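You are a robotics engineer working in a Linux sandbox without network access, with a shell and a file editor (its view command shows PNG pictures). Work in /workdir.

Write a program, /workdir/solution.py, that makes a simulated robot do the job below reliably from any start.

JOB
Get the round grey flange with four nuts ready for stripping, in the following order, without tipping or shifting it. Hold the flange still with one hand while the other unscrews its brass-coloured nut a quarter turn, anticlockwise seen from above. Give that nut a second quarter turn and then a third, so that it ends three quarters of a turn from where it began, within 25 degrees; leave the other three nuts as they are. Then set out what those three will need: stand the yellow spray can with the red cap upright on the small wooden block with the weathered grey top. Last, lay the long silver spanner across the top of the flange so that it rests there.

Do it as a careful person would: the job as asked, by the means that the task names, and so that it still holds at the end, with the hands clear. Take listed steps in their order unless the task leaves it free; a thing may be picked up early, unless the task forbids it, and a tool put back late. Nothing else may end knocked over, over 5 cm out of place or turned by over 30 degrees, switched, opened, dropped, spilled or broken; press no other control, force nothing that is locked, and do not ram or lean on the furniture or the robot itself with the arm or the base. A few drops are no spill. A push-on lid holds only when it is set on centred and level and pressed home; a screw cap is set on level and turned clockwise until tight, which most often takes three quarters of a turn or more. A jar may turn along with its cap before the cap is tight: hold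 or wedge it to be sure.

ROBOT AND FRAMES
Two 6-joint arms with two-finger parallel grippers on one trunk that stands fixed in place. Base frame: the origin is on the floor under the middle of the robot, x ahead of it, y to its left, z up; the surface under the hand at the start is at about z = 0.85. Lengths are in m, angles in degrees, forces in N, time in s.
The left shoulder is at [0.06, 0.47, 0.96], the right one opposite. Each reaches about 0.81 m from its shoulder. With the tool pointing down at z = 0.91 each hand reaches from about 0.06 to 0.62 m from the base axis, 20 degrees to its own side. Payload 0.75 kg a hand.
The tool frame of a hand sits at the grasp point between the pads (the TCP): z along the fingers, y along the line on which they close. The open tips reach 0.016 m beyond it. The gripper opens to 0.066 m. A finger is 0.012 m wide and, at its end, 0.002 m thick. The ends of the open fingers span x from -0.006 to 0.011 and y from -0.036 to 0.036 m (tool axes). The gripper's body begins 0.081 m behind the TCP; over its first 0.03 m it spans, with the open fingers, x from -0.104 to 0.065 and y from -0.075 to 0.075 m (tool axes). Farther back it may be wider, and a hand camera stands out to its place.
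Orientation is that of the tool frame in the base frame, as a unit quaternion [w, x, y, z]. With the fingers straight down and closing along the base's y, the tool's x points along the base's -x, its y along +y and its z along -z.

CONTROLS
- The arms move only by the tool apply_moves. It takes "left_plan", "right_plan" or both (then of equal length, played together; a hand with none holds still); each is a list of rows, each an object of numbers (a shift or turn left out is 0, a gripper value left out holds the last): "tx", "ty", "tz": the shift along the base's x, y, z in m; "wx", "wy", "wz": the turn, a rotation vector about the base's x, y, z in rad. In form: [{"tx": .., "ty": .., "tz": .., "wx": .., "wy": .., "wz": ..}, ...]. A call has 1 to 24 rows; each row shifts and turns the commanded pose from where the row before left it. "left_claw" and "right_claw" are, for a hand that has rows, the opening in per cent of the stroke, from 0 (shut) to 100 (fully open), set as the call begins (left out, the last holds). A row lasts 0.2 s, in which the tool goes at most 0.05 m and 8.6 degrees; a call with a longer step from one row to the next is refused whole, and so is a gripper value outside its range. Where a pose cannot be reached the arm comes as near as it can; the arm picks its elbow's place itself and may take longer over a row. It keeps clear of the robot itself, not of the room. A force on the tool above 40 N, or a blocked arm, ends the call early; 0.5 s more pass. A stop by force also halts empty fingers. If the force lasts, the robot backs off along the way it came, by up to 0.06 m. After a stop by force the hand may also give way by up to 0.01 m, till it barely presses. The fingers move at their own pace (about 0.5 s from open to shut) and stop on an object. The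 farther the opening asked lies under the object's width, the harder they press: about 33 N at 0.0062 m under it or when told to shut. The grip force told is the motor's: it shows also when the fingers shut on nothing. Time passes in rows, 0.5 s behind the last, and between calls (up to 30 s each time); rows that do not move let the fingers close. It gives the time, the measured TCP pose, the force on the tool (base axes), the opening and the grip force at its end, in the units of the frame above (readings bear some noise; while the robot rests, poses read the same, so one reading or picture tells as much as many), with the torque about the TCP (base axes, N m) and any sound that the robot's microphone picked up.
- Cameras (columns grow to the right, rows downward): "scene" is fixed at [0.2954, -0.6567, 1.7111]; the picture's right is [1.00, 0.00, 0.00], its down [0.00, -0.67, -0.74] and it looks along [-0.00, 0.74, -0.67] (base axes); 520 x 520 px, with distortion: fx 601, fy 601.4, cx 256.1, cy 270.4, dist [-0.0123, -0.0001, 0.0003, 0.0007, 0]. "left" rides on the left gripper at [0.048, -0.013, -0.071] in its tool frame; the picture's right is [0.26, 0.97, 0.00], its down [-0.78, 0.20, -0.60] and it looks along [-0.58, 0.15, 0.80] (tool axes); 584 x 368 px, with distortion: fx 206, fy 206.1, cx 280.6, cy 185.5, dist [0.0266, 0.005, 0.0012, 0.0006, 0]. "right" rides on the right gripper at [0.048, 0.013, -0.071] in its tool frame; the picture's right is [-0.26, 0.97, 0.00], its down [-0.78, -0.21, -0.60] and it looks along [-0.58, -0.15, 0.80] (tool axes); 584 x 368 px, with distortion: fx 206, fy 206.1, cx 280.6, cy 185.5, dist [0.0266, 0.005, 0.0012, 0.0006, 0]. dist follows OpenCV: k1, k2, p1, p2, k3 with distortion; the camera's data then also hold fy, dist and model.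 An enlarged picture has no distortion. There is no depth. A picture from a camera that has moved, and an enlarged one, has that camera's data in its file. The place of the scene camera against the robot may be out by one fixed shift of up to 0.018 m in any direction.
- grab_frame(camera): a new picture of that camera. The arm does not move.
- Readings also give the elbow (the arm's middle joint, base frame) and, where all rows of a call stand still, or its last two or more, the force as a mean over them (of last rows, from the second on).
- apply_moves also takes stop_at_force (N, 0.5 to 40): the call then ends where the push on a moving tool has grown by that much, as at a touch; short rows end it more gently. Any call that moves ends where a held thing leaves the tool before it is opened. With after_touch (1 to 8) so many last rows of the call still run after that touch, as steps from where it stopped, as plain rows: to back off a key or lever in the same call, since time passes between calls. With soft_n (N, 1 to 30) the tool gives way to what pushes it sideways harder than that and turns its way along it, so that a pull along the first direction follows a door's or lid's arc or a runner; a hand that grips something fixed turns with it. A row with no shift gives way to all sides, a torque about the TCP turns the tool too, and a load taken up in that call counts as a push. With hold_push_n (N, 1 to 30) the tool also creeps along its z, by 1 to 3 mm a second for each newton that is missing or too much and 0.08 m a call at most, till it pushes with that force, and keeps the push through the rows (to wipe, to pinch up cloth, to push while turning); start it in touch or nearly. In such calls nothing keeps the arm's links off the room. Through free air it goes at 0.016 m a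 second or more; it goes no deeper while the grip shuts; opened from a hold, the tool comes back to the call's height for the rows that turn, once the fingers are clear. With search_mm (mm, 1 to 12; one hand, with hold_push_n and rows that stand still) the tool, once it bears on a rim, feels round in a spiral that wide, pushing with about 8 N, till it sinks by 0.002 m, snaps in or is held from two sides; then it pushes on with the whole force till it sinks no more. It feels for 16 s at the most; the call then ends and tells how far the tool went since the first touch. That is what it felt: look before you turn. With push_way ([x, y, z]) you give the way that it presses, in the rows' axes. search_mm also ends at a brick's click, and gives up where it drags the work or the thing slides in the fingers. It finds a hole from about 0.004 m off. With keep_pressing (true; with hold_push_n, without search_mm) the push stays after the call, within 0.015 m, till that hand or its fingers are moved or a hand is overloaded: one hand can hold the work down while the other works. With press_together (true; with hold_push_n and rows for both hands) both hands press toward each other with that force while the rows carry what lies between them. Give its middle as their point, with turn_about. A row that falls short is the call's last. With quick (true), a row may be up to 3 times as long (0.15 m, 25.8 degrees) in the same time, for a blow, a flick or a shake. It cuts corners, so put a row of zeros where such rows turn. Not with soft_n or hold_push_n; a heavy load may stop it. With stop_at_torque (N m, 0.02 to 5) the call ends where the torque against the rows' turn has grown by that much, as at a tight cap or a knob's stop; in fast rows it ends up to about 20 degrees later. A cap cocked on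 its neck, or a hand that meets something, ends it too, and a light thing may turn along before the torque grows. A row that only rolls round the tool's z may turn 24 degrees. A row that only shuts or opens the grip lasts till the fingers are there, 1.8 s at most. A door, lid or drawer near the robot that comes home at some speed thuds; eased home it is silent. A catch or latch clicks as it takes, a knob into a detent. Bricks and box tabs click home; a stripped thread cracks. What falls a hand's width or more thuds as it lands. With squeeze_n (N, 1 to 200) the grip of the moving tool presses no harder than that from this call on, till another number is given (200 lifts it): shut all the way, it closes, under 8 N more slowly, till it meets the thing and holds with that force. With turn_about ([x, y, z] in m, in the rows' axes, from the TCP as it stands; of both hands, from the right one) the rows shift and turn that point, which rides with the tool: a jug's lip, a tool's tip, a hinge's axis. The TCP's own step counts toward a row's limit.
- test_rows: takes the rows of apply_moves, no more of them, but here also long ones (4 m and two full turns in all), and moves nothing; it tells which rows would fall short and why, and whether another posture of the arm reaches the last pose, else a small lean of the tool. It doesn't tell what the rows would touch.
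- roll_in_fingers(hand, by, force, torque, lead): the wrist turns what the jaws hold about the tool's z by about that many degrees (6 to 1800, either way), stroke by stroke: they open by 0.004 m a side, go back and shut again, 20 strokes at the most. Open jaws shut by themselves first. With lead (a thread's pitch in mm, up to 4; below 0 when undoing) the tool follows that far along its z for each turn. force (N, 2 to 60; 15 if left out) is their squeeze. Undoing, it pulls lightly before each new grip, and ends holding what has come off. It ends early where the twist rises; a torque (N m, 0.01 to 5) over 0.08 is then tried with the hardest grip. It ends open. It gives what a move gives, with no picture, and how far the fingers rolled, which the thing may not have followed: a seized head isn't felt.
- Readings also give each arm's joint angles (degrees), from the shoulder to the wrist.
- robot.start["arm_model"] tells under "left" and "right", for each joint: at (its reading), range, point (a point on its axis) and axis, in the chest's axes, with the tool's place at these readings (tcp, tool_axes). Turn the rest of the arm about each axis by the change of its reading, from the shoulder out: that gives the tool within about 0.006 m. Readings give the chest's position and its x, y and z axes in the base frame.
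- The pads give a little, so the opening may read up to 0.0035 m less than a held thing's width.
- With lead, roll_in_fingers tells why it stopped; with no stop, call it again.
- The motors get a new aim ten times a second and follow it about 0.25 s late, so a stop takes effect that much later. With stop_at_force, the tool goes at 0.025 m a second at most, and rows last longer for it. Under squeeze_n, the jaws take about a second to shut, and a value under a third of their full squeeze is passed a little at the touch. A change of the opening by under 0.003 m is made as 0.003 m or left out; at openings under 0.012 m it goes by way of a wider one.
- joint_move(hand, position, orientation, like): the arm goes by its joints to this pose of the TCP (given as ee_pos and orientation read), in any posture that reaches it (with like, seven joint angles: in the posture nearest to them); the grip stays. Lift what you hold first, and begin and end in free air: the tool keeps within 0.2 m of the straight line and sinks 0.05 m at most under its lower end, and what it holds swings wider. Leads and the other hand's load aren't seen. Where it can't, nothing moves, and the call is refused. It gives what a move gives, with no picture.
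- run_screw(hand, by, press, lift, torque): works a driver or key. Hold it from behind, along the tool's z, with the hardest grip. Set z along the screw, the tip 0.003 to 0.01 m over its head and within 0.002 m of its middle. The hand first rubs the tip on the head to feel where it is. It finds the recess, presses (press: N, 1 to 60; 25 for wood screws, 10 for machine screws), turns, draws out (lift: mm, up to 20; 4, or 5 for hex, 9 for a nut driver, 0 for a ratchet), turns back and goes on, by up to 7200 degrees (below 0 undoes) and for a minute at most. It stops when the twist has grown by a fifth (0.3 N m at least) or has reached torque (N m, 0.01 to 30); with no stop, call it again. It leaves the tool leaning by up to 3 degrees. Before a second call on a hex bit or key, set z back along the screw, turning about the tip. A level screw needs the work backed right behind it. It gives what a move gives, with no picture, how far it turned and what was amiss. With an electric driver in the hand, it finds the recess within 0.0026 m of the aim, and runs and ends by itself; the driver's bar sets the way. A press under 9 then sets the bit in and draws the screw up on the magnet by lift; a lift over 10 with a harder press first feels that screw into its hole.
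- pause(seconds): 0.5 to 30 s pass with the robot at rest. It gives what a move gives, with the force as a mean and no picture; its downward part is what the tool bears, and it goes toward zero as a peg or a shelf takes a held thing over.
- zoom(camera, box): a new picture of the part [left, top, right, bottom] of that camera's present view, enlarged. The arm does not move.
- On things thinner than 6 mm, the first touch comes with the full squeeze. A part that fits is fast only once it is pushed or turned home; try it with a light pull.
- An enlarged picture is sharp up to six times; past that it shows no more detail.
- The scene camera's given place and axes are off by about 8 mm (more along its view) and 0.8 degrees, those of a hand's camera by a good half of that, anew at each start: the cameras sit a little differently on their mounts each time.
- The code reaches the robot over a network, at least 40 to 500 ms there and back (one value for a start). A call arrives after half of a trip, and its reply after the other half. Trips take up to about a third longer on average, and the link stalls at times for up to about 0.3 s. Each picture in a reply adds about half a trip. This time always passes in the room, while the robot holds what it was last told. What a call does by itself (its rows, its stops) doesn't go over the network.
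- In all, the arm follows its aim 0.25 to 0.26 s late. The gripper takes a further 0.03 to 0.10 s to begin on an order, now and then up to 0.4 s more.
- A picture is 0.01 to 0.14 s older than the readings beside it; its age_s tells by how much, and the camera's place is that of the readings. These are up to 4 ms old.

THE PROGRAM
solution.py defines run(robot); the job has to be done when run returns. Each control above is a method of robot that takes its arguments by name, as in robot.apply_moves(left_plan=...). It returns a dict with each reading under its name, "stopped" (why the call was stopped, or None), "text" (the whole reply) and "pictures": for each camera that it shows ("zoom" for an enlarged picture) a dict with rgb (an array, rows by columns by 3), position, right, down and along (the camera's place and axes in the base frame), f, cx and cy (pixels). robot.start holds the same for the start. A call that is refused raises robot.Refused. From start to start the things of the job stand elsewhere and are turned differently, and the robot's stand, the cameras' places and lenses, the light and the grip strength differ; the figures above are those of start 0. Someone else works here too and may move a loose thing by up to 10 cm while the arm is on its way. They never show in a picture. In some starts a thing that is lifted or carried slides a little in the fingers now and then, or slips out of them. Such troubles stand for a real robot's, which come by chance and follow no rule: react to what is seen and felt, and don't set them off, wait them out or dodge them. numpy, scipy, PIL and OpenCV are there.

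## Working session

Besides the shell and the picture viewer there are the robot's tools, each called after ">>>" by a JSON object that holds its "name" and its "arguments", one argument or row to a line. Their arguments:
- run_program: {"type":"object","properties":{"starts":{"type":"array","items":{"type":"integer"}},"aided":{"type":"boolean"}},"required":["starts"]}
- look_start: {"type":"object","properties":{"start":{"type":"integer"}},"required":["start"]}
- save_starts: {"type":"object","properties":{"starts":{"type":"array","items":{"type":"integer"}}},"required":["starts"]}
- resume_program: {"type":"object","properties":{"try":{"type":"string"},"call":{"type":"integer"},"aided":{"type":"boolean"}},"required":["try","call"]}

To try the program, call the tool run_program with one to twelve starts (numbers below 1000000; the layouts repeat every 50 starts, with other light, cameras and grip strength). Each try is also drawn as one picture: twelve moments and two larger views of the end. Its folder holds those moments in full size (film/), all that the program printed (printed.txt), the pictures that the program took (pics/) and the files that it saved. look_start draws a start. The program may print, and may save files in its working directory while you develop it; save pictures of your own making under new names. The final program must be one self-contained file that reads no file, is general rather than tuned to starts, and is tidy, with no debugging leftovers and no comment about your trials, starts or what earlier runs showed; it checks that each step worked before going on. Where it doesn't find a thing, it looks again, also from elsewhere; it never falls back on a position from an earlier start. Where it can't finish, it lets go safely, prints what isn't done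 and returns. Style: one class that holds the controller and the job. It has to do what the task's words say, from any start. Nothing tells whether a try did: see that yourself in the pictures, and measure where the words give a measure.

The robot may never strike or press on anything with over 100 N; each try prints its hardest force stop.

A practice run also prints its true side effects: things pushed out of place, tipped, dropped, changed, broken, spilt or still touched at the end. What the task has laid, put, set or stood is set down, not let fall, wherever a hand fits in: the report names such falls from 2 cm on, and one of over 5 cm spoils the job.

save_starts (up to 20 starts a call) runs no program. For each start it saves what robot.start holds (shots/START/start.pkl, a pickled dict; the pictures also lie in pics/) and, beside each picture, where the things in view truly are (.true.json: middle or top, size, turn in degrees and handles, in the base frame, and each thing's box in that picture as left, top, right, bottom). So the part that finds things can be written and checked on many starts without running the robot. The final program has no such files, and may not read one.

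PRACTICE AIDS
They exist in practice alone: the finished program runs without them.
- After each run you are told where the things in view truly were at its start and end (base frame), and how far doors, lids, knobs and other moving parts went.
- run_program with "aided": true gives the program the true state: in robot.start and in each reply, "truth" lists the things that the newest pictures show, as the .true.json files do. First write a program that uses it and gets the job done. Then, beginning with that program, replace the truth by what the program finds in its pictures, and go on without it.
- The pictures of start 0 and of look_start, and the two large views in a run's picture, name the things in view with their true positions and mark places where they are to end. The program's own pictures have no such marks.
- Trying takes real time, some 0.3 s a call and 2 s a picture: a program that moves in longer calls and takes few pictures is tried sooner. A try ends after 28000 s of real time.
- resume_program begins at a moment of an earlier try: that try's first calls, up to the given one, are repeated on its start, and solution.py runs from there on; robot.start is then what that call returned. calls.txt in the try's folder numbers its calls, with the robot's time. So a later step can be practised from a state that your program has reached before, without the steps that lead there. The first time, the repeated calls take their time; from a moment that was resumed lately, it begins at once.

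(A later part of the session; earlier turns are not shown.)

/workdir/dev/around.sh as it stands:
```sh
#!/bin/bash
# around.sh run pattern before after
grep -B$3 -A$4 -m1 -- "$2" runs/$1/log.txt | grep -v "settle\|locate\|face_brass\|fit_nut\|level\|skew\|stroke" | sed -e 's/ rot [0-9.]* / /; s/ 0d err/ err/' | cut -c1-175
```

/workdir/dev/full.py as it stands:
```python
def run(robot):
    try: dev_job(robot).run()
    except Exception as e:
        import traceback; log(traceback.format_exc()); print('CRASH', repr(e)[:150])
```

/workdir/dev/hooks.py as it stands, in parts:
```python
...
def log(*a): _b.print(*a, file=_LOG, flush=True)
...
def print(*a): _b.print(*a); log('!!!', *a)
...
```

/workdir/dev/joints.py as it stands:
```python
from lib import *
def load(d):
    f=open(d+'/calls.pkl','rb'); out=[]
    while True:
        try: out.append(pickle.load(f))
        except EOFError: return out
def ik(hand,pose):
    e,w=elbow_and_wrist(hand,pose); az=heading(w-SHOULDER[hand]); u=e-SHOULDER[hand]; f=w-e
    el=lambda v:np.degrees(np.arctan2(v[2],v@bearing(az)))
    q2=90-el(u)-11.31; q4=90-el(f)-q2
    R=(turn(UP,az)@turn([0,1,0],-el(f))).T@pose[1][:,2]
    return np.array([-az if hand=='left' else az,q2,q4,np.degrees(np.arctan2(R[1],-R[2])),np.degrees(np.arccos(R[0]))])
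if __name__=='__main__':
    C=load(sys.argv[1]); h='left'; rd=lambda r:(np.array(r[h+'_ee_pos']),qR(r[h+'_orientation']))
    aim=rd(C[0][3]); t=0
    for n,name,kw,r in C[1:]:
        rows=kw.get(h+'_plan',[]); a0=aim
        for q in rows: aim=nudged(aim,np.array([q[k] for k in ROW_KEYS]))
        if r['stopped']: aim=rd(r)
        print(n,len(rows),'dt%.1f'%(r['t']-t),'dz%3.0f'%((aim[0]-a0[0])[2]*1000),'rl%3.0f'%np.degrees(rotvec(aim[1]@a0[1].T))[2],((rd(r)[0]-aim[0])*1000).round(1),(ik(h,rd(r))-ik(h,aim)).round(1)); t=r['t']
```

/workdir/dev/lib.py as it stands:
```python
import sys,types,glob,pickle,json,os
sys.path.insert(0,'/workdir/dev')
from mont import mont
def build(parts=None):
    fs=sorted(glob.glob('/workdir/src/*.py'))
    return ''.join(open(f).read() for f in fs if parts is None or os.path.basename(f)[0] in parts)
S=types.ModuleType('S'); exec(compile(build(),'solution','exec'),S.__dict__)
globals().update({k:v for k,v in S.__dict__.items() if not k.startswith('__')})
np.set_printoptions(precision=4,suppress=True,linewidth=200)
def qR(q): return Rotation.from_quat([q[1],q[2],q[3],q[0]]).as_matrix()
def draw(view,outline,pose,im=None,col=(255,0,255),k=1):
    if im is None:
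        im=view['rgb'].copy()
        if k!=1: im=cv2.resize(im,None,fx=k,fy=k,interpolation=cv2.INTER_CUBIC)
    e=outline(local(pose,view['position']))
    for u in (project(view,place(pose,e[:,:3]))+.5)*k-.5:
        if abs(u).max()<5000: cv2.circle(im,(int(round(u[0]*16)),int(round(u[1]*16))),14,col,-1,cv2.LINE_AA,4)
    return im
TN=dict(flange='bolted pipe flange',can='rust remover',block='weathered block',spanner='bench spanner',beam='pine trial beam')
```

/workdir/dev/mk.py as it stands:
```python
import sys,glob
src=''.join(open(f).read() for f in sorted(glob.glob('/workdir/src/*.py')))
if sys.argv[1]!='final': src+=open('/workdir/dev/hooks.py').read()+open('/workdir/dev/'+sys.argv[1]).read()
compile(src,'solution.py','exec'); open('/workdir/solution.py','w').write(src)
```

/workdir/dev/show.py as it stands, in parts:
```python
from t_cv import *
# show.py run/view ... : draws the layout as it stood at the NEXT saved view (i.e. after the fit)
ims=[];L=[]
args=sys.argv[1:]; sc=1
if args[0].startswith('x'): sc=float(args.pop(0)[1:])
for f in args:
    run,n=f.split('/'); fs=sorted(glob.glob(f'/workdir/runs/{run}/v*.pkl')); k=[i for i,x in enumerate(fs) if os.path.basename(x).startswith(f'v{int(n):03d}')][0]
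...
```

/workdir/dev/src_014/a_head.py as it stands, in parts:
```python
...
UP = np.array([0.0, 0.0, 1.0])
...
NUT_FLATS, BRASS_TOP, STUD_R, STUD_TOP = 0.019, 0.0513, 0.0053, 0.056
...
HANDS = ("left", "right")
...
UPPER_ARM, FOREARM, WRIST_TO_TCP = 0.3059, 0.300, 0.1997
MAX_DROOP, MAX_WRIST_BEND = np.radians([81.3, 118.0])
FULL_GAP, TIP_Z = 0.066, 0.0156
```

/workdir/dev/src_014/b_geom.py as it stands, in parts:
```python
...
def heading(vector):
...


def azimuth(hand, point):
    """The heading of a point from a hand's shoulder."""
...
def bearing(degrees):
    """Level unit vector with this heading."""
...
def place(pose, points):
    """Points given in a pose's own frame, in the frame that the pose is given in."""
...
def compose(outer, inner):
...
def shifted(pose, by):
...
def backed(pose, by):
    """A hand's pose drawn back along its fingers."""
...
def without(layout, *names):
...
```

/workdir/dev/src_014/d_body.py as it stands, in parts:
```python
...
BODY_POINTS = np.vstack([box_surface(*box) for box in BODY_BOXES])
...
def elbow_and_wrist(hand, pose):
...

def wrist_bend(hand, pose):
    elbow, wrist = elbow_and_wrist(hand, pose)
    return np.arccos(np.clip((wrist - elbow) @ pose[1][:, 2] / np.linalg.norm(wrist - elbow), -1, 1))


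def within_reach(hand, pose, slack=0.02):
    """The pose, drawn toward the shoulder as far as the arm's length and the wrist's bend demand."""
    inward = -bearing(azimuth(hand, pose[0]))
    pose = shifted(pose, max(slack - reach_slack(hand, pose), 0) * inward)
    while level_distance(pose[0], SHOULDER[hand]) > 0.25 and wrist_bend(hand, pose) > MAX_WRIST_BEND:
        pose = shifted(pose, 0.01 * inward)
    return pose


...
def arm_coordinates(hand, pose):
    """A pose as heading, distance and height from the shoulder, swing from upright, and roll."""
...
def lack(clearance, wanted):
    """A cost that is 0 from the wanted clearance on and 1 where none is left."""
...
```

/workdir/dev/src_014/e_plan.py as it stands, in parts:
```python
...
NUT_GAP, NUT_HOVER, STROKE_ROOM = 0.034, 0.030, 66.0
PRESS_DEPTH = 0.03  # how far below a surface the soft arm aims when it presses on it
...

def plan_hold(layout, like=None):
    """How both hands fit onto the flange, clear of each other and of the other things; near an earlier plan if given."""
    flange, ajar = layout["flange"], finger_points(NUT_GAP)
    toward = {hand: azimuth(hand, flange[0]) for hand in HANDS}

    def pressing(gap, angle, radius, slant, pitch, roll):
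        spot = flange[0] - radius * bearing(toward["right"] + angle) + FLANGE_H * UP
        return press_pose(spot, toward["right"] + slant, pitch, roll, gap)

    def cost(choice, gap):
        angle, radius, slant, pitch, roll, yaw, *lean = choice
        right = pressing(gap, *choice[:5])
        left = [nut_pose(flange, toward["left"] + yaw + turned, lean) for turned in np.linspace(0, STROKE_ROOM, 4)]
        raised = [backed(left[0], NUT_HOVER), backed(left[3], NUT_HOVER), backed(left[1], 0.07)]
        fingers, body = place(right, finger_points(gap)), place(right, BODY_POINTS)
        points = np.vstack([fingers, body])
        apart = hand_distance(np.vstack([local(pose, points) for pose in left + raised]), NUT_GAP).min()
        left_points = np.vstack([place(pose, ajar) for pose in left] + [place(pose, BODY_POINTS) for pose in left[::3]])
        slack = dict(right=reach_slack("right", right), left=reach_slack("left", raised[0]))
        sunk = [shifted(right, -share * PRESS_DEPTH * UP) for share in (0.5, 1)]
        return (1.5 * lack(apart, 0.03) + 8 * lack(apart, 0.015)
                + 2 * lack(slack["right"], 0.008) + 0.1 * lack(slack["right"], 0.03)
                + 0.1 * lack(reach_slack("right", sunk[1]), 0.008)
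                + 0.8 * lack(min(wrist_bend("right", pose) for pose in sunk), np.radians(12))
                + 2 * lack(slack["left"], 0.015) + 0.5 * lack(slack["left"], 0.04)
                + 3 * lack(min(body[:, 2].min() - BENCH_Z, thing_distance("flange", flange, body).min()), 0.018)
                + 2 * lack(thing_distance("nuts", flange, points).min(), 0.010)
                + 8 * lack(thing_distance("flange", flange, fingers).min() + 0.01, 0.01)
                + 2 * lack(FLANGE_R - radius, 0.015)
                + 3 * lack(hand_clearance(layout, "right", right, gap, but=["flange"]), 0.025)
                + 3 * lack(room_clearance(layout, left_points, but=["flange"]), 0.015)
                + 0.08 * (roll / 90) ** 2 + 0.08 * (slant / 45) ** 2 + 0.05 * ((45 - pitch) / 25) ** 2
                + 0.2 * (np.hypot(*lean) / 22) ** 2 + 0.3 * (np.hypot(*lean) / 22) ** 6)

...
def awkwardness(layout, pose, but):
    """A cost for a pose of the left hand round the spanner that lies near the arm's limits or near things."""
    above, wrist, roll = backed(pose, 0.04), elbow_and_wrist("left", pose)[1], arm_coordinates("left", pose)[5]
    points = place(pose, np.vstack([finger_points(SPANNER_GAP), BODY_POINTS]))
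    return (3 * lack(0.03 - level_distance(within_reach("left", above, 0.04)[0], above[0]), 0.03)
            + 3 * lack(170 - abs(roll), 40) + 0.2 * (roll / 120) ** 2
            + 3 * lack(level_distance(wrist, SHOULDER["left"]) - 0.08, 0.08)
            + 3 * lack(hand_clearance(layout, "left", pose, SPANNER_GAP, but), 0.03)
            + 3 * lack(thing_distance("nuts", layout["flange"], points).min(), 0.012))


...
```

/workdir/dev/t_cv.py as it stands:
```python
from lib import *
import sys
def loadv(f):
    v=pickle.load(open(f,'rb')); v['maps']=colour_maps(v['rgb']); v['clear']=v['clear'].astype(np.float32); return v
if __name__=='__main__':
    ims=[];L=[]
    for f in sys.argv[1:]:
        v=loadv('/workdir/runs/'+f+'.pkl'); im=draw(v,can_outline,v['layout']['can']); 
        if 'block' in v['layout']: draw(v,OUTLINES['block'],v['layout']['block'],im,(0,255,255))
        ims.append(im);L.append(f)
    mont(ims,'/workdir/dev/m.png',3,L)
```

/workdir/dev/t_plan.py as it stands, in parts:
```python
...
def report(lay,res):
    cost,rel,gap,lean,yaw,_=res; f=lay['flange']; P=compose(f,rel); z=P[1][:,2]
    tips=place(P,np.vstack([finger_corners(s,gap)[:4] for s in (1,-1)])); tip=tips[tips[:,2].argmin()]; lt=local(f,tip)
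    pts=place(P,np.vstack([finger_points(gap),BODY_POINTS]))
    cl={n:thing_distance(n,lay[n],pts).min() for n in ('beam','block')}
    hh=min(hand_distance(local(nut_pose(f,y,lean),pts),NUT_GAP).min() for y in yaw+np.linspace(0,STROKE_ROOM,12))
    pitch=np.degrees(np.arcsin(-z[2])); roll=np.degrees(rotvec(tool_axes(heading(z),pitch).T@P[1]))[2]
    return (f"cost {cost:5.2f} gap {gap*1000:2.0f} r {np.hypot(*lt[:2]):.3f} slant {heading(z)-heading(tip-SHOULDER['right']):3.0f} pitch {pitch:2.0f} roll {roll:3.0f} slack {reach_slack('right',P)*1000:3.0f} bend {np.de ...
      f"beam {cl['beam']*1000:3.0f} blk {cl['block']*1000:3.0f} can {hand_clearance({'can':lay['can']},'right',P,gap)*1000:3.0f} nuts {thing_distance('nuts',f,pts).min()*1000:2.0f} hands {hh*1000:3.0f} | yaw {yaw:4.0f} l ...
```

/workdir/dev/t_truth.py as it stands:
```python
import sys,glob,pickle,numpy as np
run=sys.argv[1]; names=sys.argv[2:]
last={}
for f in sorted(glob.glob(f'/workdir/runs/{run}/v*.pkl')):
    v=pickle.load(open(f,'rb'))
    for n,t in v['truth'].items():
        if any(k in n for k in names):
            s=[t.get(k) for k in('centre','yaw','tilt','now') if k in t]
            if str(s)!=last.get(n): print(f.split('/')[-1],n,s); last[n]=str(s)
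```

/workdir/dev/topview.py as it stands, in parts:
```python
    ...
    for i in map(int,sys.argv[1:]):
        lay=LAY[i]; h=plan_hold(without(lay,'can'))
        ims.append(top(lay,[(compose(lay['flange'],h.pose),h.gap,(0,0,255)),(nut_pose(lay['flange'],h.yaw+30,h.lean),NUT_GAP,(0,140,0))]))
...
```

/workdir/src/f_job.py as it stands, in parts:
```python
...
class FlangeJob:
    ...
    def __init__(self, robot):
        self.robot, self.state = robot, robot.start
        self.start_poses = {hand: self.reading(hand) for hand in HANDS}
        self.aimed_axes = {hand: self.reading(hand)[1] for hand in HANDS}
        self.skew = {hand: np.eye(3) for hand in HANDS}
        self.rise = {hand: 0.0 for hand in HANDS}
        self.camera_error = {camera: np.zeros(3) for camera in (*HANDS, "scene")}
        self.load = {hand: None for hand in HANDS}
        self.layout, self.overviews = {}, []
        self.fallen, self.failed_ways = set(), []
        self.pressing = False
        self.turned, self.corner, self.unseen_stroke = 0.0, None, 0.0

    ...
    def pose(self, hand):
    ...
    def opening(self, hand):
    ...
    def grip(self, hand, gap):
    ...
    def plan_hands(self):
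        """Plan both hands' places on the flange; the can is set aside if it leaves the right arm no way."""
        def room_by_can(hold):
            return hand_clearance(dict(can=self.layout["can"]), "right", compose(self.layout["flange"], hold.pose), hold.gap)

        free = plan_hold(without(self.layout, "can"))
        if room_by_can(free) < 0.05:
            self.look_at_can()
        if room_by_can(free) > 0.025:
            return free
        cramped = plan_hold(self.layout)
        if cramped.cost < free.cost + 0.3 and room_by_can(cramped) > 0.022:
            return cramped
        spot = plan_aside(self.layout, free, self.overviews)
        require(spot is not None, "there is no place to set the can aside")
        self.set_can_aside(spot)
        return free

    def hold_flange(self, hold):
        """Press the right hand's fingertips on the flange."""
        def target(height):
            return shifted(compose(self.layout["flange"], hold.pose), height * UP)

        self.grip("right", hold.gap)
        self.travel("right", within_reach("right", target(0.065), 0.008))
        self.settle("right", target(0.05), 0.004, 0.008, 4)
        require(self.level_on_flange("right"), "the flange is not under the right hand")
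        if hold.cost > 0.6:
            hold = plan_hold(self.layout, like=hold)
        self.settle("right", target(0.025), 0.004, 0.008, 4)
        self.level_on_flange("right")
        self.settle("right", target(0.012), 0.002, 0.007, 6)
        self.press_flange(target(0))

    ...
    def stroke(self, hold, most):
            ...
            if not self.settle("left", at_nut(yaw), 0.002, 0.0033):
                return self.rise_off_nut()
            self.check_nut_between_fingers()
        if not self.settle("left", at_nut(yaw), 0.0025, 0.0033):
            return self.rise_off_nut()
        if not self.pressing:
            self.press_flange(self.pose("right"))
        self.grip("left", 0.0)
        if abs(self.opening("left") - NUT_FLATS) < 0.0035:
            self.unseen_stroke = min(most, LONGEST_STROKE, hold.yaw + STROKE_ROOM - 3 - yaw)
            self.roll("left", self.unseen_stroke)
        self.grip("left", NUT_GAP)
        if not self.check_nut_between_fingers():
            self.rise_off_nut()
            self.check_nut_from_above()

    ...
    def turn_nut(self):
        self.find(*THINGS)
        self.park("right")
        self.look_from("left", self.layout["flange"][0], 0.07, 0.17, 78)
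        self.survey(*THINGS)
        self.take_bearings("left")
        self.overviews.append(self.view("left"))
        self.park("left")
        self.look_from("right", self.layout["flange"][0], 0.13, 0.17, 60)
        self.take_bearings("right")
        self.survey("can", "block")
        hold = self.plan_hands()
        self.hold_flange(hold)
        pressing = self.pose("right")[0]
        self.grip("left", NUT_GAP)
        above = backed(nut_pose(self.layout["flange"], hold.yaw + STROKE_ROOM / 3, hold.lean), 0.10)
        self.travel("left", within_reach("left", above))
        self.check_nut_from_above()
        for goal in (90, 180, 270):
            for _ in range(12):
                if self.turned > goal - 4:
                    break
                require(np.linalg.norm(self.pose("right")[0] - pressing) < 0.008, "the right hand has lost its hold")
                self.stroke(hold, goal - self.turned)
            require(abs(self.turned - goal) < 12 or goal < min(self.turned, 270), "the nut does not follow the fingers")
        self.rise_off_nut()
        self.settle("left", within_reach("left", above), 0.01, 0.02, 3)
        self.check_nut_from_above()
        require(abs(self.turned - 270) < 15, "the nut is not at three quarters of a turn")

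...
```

```bash
cd /workdir && n=$(grep -n "== hold_flange" runs/015_start6/log.txt | tail -1 | cut -d: -f1); tail -n +$n runs/015_start6/log.txt | head -30 | cut -c1-200
cat > dev/t_wrist.py <<'E'
from joints import *
def wrist_joints(hand,pose):
    elbow,wrist=elbow_and_wrist(hand,pose)
    x=(wrist-elbow)/np.linalg.norm(wrist-elbow); y=np.cross(UP,bearing(azimuth(hand,wrist)))
    return Rotation.from_matrix(np.array([np.cross(y,x),y,x])@pose[1]).as_euler('ZYZ',degrees=True)
for run in sys.argv[1:]:
  for n,name,kw,r in load(run)[::9]:
    for h in HANDS:
        if h+'_plan' in kw:
            P=np.array(r[h+'_ee_pos']),qR(r[h+'_orientation'])
            print(n,h,np.array(r[h+'_joint angles'])[4:],wrist_joints(h,P).round(1),arm_coordinates(h,P)[5].round())
E
cd dev; python3 t_wrist.py ../runs/015_start6 | head -14;  python3 t_wrist.py ../runs/015_start14 | head -14
```

```text
== hold_flange
#266 t772 R1 right_claw=93.9 [441.9 15.2 1015.5] cmd [0.0 0.0 0.0] 0d err [-1.3 0.8 -4.6] rot 2.5 F [9 12 6] gap 61.9 0N o [1157.4] 0 
#267 t778 R23 [529.8 81.1 988.0] cmd [87.7 66.3 -29.8] 73d err [0.2 -0.4 2.3] rot 2.4 F [-12 -22 2] gap 61.9 0N o [1157.6] 1 
#268 t779 R3 [530.6 81.1 981.4] cmd [-0.2 0.4 -14.1] 0d err [1.0 -0.4 7.5] rot 1.8 F [2 4 5] gap 61.9 0N o [1157.6] -0 
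#269 t780 R2 [530.2 81.1 969.7] cmd [-1.0 0.4 -9.8] 0d err [0.6 -0.4 -1.9] rot 1.9 F [-1 -4 4] gap 61.9 0N o [1157.7] 1 
  > settle (right, 0.004, 0.008, 4) -> True
  v270_right
  > best_fit (flange, 2) -> None
  > level_on_flange (right) -> False
  = hold miss [0.6 -0.4 49.0] tip r [66.3 48.6] slack [35.5]
!!! Trouble: the flange is not under the right hand.
== withdraw
#271 t782 R10 [531.0 84.0 1012.9] cmd [0.0 0.0 80.0] 2d err [0.8 2.9 -36.8] rot 4.4 F [-0 -2 -9] gap 61.9 0N o [1157.7] 1 
#272 t784 R5 [530.9 83.7 1051.2] cmd [-0.8 -2.9 36.8] 0d err [0.7 2.6 1.5] rot 4.4 F [-0 -3 -7] gap 61.9 0N o [1157.8] 1 
#273 t789 R24 [493.7 -427.4 1148.6] cmd [-42.5 -511.0 68.4] 75d err [5.3 -0.1 29.0] rot 2.7 F [16 5 7] gap 61.9 0N o [1157.9] 1 
#274 t792 R10 [308.3 -566.5 1195.7] cmd [-184.1 -131.7 39.6] 46d err [-1.3 -7.4 7.5] rot 2.4 F [8 -1 2] gap 61.9 0N o [1157.9] 1 
#275 t793 R1 right_claw=100.0 [307.4 -566.6 1196.4] cmd [0.0 0.0 0.0] 0d err [-0.9 -0.1 0.7] rot 2.3 F [8 -3 4] gap 66.1 0N o [1157.9] 0 
== withdraw
!!! Not done: turning the brass nut, standing the can on the block, laying the spanner across the flange.
10 left [ 1.7 99.2  1.9] [-1.7 99.1 -2. ] 3.0
19 right [-68.3  40.8 175.3] [-68.4  40.9 175.4] -128.0
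28 right [-66.8  41.3 175. ] [-66.6  41.4 174.8] -129.0
37 right [ 1.  99.9  2.7] [ 1.  99.9  2.7] -3.0
55 right [-73.4  36.7 175.2] [-73.3  36.8 175. ] -119.0
64 right [-68.1  39.4 174.9] [-67.9  39.5 174.8] -127.0
73 right [ 1.2 99.1  2. ] [ 1.2 98.9  2. ] -3.0
91 right [-72.1  36.7 175.1] [-72.   36.8 175.2] -121.0
100 right [-66.9  40.1 175.3] [-66.8  40.2 175.1] -129.0
109 right [  1.  100.    2.2] [ 1.  99.8  2.3] -3.0
127 right [-72.2  35.9 175.5] [-72.4  35.8 175.7] -120.0
136 right [-67.2  38.9 175.7] [-67.1  39.1 175.6] -128.0
145 right [  0.6 100.1   2.2] [  0.6 100.    2.3] -3.0
163 right [-72.9  36.6 174.9] [-72.6  36.7 174.7] -119.0
28 right [ 3.9 52.2 -1. ] [ 3.8 52.1 -0.8] -2.0
37 right [ 6.2 47.2 -3.4] [ 6.2 47.1 -3.2] -2.0
46 right [-57.9  46.7 114.8] [-58.2  46.7 115. ] -77.0
64 left [  18.1   78.  -105.7] [-18.2  78.  105.7] -97.0
73 left [  17.9   82.8 -125.5] [-18.   82.8 125.5] -119.0
82 left [ 18.3  77.  -92.7] [-18.4  77.1  92.7] -84.0
91 left [ 18.6  77.1 -64.9] [-18.7  77.1  64.8] -56.0
100 left [  17.9   82.5 -123.1] [-17.9  82.4 123.1] -116.0
109 left [ 18.7  76.5 -91.5] [-18.8  76.4  91.5] -83.0
136 left [  17.4   74.2 -119.4] [-17.4  74.1 119.4] -111.0
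145 left [  16.8   74.2 -101.7] [-16.9  74.2 101.6] -93.0
181 right [-60.5  47.4 114.3] [-60.5  47.5 114.4] -79.0
190 right [ 7.  58.6 -1.9] [ 6.9 58.5 -1.8] -3.0
208 right [ 9.6 55.7 -5.1] [ 9.6 55.7 -5.1] -1.0
```

```bash
cd /workdir/dev && python3 show.py 015_start6/270 015_start6/23 015_start6/15
```

```text
(no output)
```

View /workdir/dev/m.png

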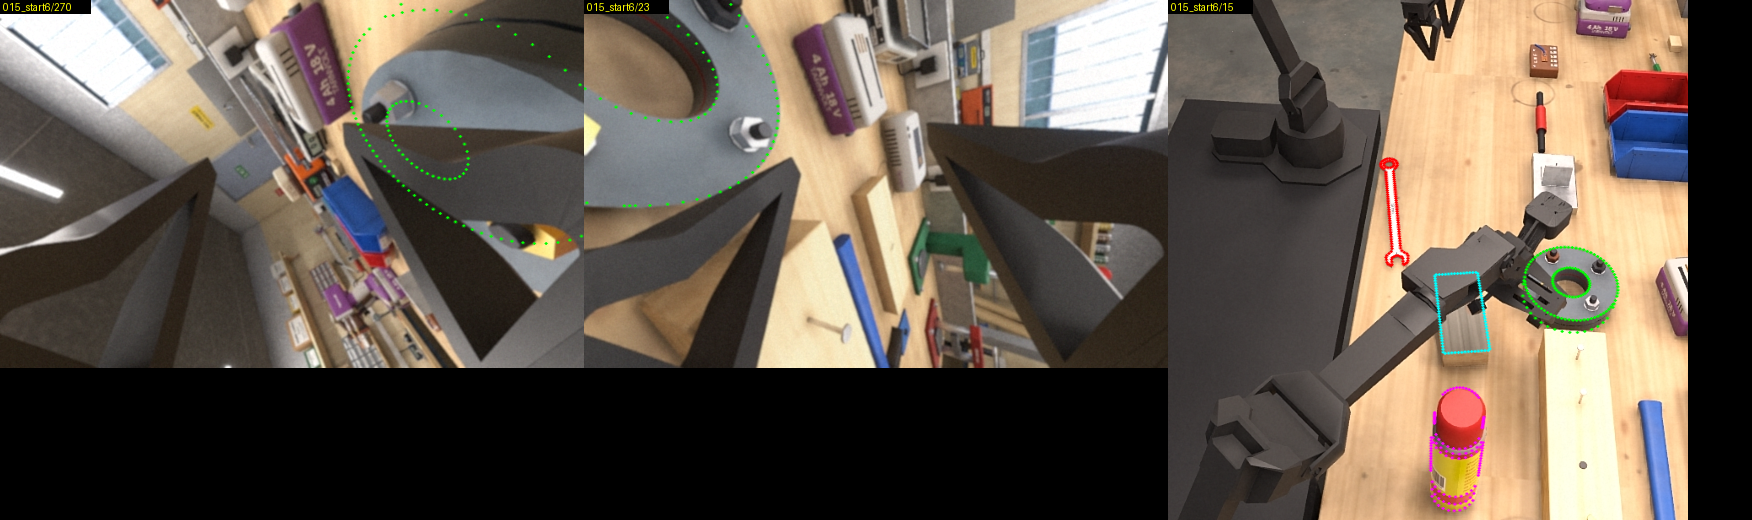

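```bash
cd /workdir && cat > dev/ed.py <<'E'
class Ed:
    def __init__(s,p): s.p='/workdir/'+p; s.s=open(s.p).read()
    def rep(s,a,b,cnt=1):
        assert s.s.count(a)==cnt,(s.s.count(a),a); s.s=s.s.replace(a,b); open(s.p,'w').write(s.s); return s
E
python3 - <<'E'
import sys; sys.path.insert(0,'dev')
from ed import Ed
Ed('src/a_head.py').rep('''MAX_DROOP, MAX_WRIST_BEND = np.radians([81.3, 118.0])
''','''MAX_DROOP, MAX_WRIST_BEND, MAX_WRIST_ROLL = np.radians(81.3), 118.0, 175.0
''')
Ed('src/d_body.py').rep('''def wrist_bend(hand, pose):
    elbow, wrist = elbow_and_wrist(hand, pose)
    return np.arccos(np.clip((wrist - elbow) @ pose[1][:, 2] / np.linalg.norm(wrist - elbow), -1, 1))
''','''def wrist_angles(hand, pose):
    """The wrist's bend, and the turn that is left to its roll joint beside the forearm's twist."""
    elbow, wrist = elbow_and_wrist(hand, pose)
    along, aside = (wrist - elbow) / np.linalg.norm(wrist - elbow), bearing(azimuth(hand, wrist) + 90)
    m = np.array([np.cross(aside, along), aside, along]) @ pose[1]
    roll = heading([m[0, 0] + m[1, 1], m[1, 0] - m[0, 1]]) - heading(m[:, 2])
    return np.degrees(np.arccos(np.clip(m[2, 2], -1, 1))), roll
''').rep('wrist_bend(hand, pose) > MAX','wrist_angles(hand, pose)[0] > MAX')
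Ed('src/e_plan.py').rep('''def plan_hold(layout, like=None):
    """How both hands fit onto the flange, clear of each other and of the other things; near an earlier plan if given."""
''','''def plan_hold(layout, failed, like=None):
    """How both hands fit onto the flange, clear of each other and of the other things.

    The plan keeps away from those that have failed, and near an earlier one if that is given.
    """
''').rep('''        sunk = [shifted(right, -share * PRESS_DEPTH * UP) for share in (0.5, 1)]
''','''        sunk = [shifted(right, -share * PRESS_DEPTH * UP) for share in (0.5, 1)]
        bends, rolls = np.abs([wrist_angles("right", pose) for pose in sunk]).T
        novelty = [np.linalg.norm(place(compose(flange, hold.pose), BODY_POINTS) - body, axis=1).mean() for hold in failed]
''').rep('''                + 0.8 * lack(min(wrist_bend("right", pose) for pose in sunk), np.radians(12))
''','''                + 0.8 * lack(bends.min(), 12) + 3 * lack(MAX_WRIST_ROLL - rolls.max(), 30) + lack(novelty, 0.06).sum()
''').rep('''    above, wrist, roll = backed(pose, 0.04), elbow_and_wrist("left", pose)[1], arm_coordinates("left", pose)[5]
''','''    above, wrist, roll = backed(pose, 0.04), elbow_and_wrist("left", pose)[1], wrist_angles("left", pose)[1]
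''').rep('3 * lack(170 - abs(roll), 40)','3 * lack(MAX_WRIST_ROLL - abs(roll), 40)')
Ed('src/f_job.py').rep('plan_hold(without(self.layout, "can"))','plan_hold(without(self.layout, "can"), self.failed_holds)').rep('plan_hold(self.layout)','plan_hold(self.layout, self.failed_holds)').rep('plan_hold(self.layout, like=hold)','plan_hold(self.layout, self.failed_holds, like=hold)').rep('''        self.fallen, self.failed_ways = set(), []
''','''        self.fallen, self.failed_holds, self.failed_ways = set(), [], []
''').rep('''        self.hold_flange(hold)
        pressing = self.pose("right")[0]
        self.grip("left", NUT_GAP)
''','''        try:
            self.hold_flange(hold)
            self.unscrew(hold)
        except RuntimeError:
            self.failed_holds.append(hold)
            raise

    def unscrew(self, hold):
        """Give the nut its three quarter turns while the right hand holds the flange."""
        pressing = self.pose("right")[0]
        self.grip("left", NUT_GAP)
''')
Ed('dev/t_plan.py').rep("bend {np.degrees(wrist_bend('right',shifted(P,-.025*UP))):2.0f}","bend {wrist_angles('right',shifted(P,-.025*UP))[0]:2.0f} q7 {wrist_angles('right',shifted(P,-.025*UP))[1]:4.0f}")
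Ed('dev/t_plan2.py').rep("plan_hold(without(lay,'can'))","plan_hold(without(lay,'can'),[])")
Ed('dev/topview.py').rep("plan_hold(without(lay,'can'))","plan_hold(without(lay,'can'),[])")
E
cd dev && OMP_NUM_THREADS=1 timeout 570 python3 t_plan2.py 6 11 23 14 7 26 19 0 1 17
```

```text
 6 d779 cost  2.52 gap  0 r 0.070 slant -20 pitch 40 roll  12 slack  35 bend 32 q7   61 bench 42 beam  13 blk  13 can  44 nuts 22 hands  12 | yaw  -54 lean 23 slack 44 87s
11 d863 cost  1.73 gap 62 r 0.070 slant   6 pitch 14 roll  42 slack   6 bend  6 q7  -44 bench 17 beam  20 blk  23 can  75 nuts  9 hands  55 | yaw -139 lean  0 slack 51 87s
23 d859 cost  3.19 gap 62 r 0.065 slant  -5 pitch 14 roll  70 slack   5 bend  7 q7  143 bench 15 beam   4 blk   5 can -13 nuts  8 hands  30 | yaw   54 lean  2 slack 83 87s
14 d808 cost  2.38 gap  0 r 0.069 slant -35 pitch 25 roll  41 slack  11 bend 44 q7  125 bench 16 beam  17 blk  52 can -11 nuts 10 hands  12 | yaw -158 lean 21 slack 33 87s
 7 d768 cost  0.79 gap  0 r 0.063 slant -30 pitch 25 roll -46 slack  23 bend 38 q7   42 bench 17 beam  60 blk  57 can 149 nuts 23 hands  15 | yaw -165 lean 16 slack 24 84s
26 d829 cost  1.14 gap  0 r 0.062 slant   8 pitch 33 roll -25 slack   8 bend 26 q7  -47 bench 28 beam  13 blk  13 can   5 nuts 10 hands  27 | yaw  -19 lean 16 slack 24 85s
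19 d812 cost  0.03 gap  0 r 0.062 slant  -2 pitch 29 roll  -1 slack  23 bend 12 q7    9 bench 24 beam  48 blk 126 can 147 nuts 10 hands  74 | yaw  -31 lean  0 slack 50 14s
 0 d811 cost  0.44 gap 62 r 0.061 slant -17 pitch 29 roll  34 slack   8 bend 30 q7   87 bench 37 beam  21 blk  21 can -27 nuts 10 hands  34 | yaw  -25 lean 18 slack 24 30s
 1 d808 cost  0.04 gap  0 r 0.062 slant  -2 pitch 30 roll  -1 slack  25 bend 14 q7    7 bench 27 beam  26 blk  84 can 106 nuts 10 hands  72 | yaw    1 lean  6 slack 44 15s
17 d747 cost  1.13 gap 62 r 0.063 slant -41 pitch 19 roll  30 slack   8 bend 53 q7  122 bench 17 beam 121 blk  21 can 135 nuts 10 hands  19 | yaw  -63 lean 21 slack 13 89s
```

```bash
cd /workdir && bash dev/around.sh 015_start5 "stopped in row" 14 12; echo; bash dev/around.sh 015_start14 "stopped in row" 22 10; python3 dev/t_truth.py 015_start14 "pipe flange"
```

```text
  v140_left
  > best_fit (flange, 2) -> ([515.9 188.8 850.0] yaw 0.0 tilt 0.7)
  v141_left
  = turned 269.8 truth 269.9 nut in tool [-5.1 0.3 103.7]
== withdraw
#142 t263 L24 [306.8 379.3 1178.2] cmd [-246.9 202.7 156.1] 16d err [2.5 -1.8 20.5] F [10 -5 9] gap 34.0 0N o [901.3] 10 
#143 t264 L1 [306.6 379.4 1178.1] cmd [0.0 0.0 0.0] err [-0.2 0.1 -0.1] F [10 -5 8] gap 34.0 0N o [901.5] 10 
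#144 t266 L1 left_claw=100.0 [306.4 379.6 1177.8] cmd [0.0 0.0 0.0] err [-0.2 0.2 -0.3] F [-1 2 -5] gap 66.0 0N o [901.5] 10 
#145 t269 R11 [457.1 144.8 923.4] cmd [0.0 0.0 80.0] 2d err [-4.0 -3.8 -58.1] F [-2 -4 -9] gap 0.0 22N o [1178.0] -3 
#146 t272 R9 [462.3 151.0 1016.3] cmd [4.0 3.8 58.1] err [1.2 2.4 34.8] F [-18 -30 -6] gap 0.0 21N o [1178.2] -2 
#147 t274 R24 [459.0 144.4 993.6] cmd [61.7 -486.8 76.4] 45d err [-65.0 480.2 -99.1] F [-18 -32 -5] gap 0.0 0N o [1178.3] -2 stopped in row 3 (right hand): the force on the to
    stopped in row 3 (right hand): the force on the tool passed its limit at 40 N (the readings are from after the stop); the commanded pose is now the measured one
#148 t279 R24 [552.2 -160.7 1037.6] cmd [90.6 -310.5 54.5] 28d err [2.6 5.4 -10.5] F [16 11 1] gap 0.0 0N o [1178.4] -2 
#149 t285 R24 [457.8 -455.6 1116.8] cmd [-98.0 -292.2 64.9] 33d err [3.6 -2.7 14.3] F [15 1 6] gap 0.0 0N o [1178.5] -1 
#150 t289 R16 [308.7 -558.6 1167.1] cmd [-147.3 -100.6 46.4] 23d err [-1.8 -2.4 3.9] F [7 -2 2] gap 0.0 0N o [1178.5] -0 
#151 t291 R1 right_claw=100.0 [308.4 -559.0 1167.1] cmd [0.0 0.0 0.0] err [-0.3 -0.4 0.0] F [1 -1 3] gap 66.0 0N o [1178.5] -1 
== stand_can
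  v152_scene
  > best_fit (can, 0.8) -> ([326.7 -274.8 851.2] yaw 0.0 tilt 0.5)
  > best_fit (block, 0.8) -> ([275.0 -42.9 849.9] yaw 156.8 tilt 0.1)
  v153_scene
  > best_fit (can, 0.8) -> ([325.1 -277.9 846.6] yaw 0.0 tilt 0.8)
== pick_can

#114 t261 L11 [543.6 125.2 923.4] cmd [0.4 -1.5 2.1] 61d err [-1.2 2.0 -10.6] F [13 -6 1] gap 33.8 0N o [892.2] 10 
#115 t262 L2 [544.4 123.4 942.7] cmd [1.2 -2.0 10.6] err [-0.4 0.2 8.7] F [-25 15 -6] gap 33.8 0N o [892.2] 10 
#116 t263 L2 [544.6 123.2 943.0] cmd [0.4 -0.2 -2.5] err [-0.2 -0.0 2.8] F [-8 6 -0] gap 33.8 0N o [892.2] 10 
#117 t264 L2 [546.2 122.4 940.4] cmd [0.2 0.0 -5.2] err [1.4 -0.8 2.6] F [9 -4 6] gap 33.8 0N o [892.2] 10 
  v118_left
  > best_fit (flange, 2) -> ([590.5 134.4 849.8] yaw 0.0 tilt 0.0)
  v119_left
  = turned 159.9 truth 159.4 nut in tool [-1.2 0.9 43.9]
#120 t266 L3 [545.1 120.9 921.8] cmd [-1.3 -3.6 -12.3] 1d err [0.2 2.1 -6.3] F [12 -5 4] gap 33.8 0N o [892.2] 9 
#121 t268 L3 [542.1 111.8 915.9] cmd [-0.6 -10.2 -11.5] err [-2.4 1.1 5.6] F [-23 15 -3] gap 33.8 0N o [892.2] 10 
#122 t269 L2 [544.6 109.9 908.2] cmd [2.4 -1.1 -7.6] err [0.1 -0.8 -0.1] F [-26 16 -2] gap 33.8 0N o [892.2] 9 
  v123_left
  = turned 159.2 truth 159.4 nut in tool [-1.6 0.5 9.4]
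#124 t270 L1 left_claw=0.0 [544.5 111.8 906.0] cmd [0.0 0.0 0.0] err [-0.1 1.9 -2.2] F [10 -6 6] gap 20.7 33N o [893.5] 2 stopped in row 1 (left hand): the force on the tool p
    stopped in row 1 (left hand): the force on the tool passed its limit at 40 N (the readings are from after the stop); the commanded pose is now the measured one
#125 t272 L4 [545.0 112.4 905.4] cmd [0.0 0.0 0.0] 18d err [0.5 0.6 -0.6] F [9 -5 3] gap 22.1 6N o [894.2] 2 
#126 t274 L1 left_claw=51.5 [544.9 112.3 905.5] cmd [0.0 0.0 0.0] err [-0.1 -0.1 0.1] F [-12 8 -3] gap 34.0 0N o [894.5] 2 
  v127_left
  = turned 164.8 truth 164.7 nut in tool [-4.2 3.7 7.9]
#128 t276 L5 [543.8 121.5 918.7] cmd [1.7 10.4 29.5] 1d err [-2.8 -1.2 -16.3] F [-7 4 -8] gap 34.0 0N o [894.9] 2 
#129 t277 L4 [548.4 122.6 957.7] cmd [2.8 1.2 16.3] err [1.8 -0.1 22.7] F [-30 16 -8] gap 34.0 0N o [895.1] 0 
#130 t279 L4 [545.9 122.4 917.7] cmd [-3.6 -2.8 -18.3] 14d err [1.1 2.6 -21.7] F [31 -18 2] gap 34.0 0N o [895.2] 2 
v000_left.pkl bolted pipe flange [[0.587, 0.143, 0.867], 76.0, 0]
v067_left.pkl bolted pipe flange [[0.588, 0.142, 0.867], 77.0, 0]
v071_left.pkl bolted pipe flange [[0.587, 0.142, 0.867], 77.0, 0]
v084_left.pkl bolted pipe flange [[0.588, 0.142, 0.867], 77.0, 0]
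v112_left.pkl bolted pipe flange [[0.588, 0.142, 0.867], 78.0, 0]
v127_left.pkl bolted pipe flange [[0.589, 0.141, 0.867], 78.0, 0]
v143_left.pkl bolted pipe flange [[0.589, 0.141, 0.867], 79.0, 0]
v148_left.pkl bolted pipe flange [[0.589, 0.14, 0.867], 79.0, 0]
v154_left.pkl bolted pipe flange [[0.59, 0.14, 0.867], 79.0, 0]
v172_left.pkl bolted pipe flange [[0.591, 0.139, 0.867], 80.0, 0]
```

```bash
cd /workdir && python3 - <<'E'
import sys; sys.path.insert(0,'dev')
from ed import Ed
Ed('src/f_job.py').rep('''        if abs(self.opening("left") - NUT_FLATS) < 0.0035:
''','''        if self.pressing and abs(self.opening("left") - NUT_FLATS) < 0.0035:
''')
E
python3 dev/mk.py full.py; cat > dev/sum.py <<'E'
import sys,glob,re,pickle,numpy as np
for d in sorted(glob.glob(f'/workdir/runs/{sys.argv[1]}_start*'),key=lambda d:int(d.split('start')[1])):
    L=open(d+'/log.txt').read()
    print(d.split('/')[-1],'strokes',L.count('== stroke'),'stops',L.count('    stopped in'),'oor',L.count('out of reach'),'aside',L.count('== set_can_aside'),'|',' '.join(re.findall(r'tip r (\[.*?\])',L)),'|',' '.join(re.findall(r'slope (\S+) in spanner_lies',L)),' '.join(re.findall(r"'tilt': ([^}]*)",L)))
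E
```

```text
(no output)
```

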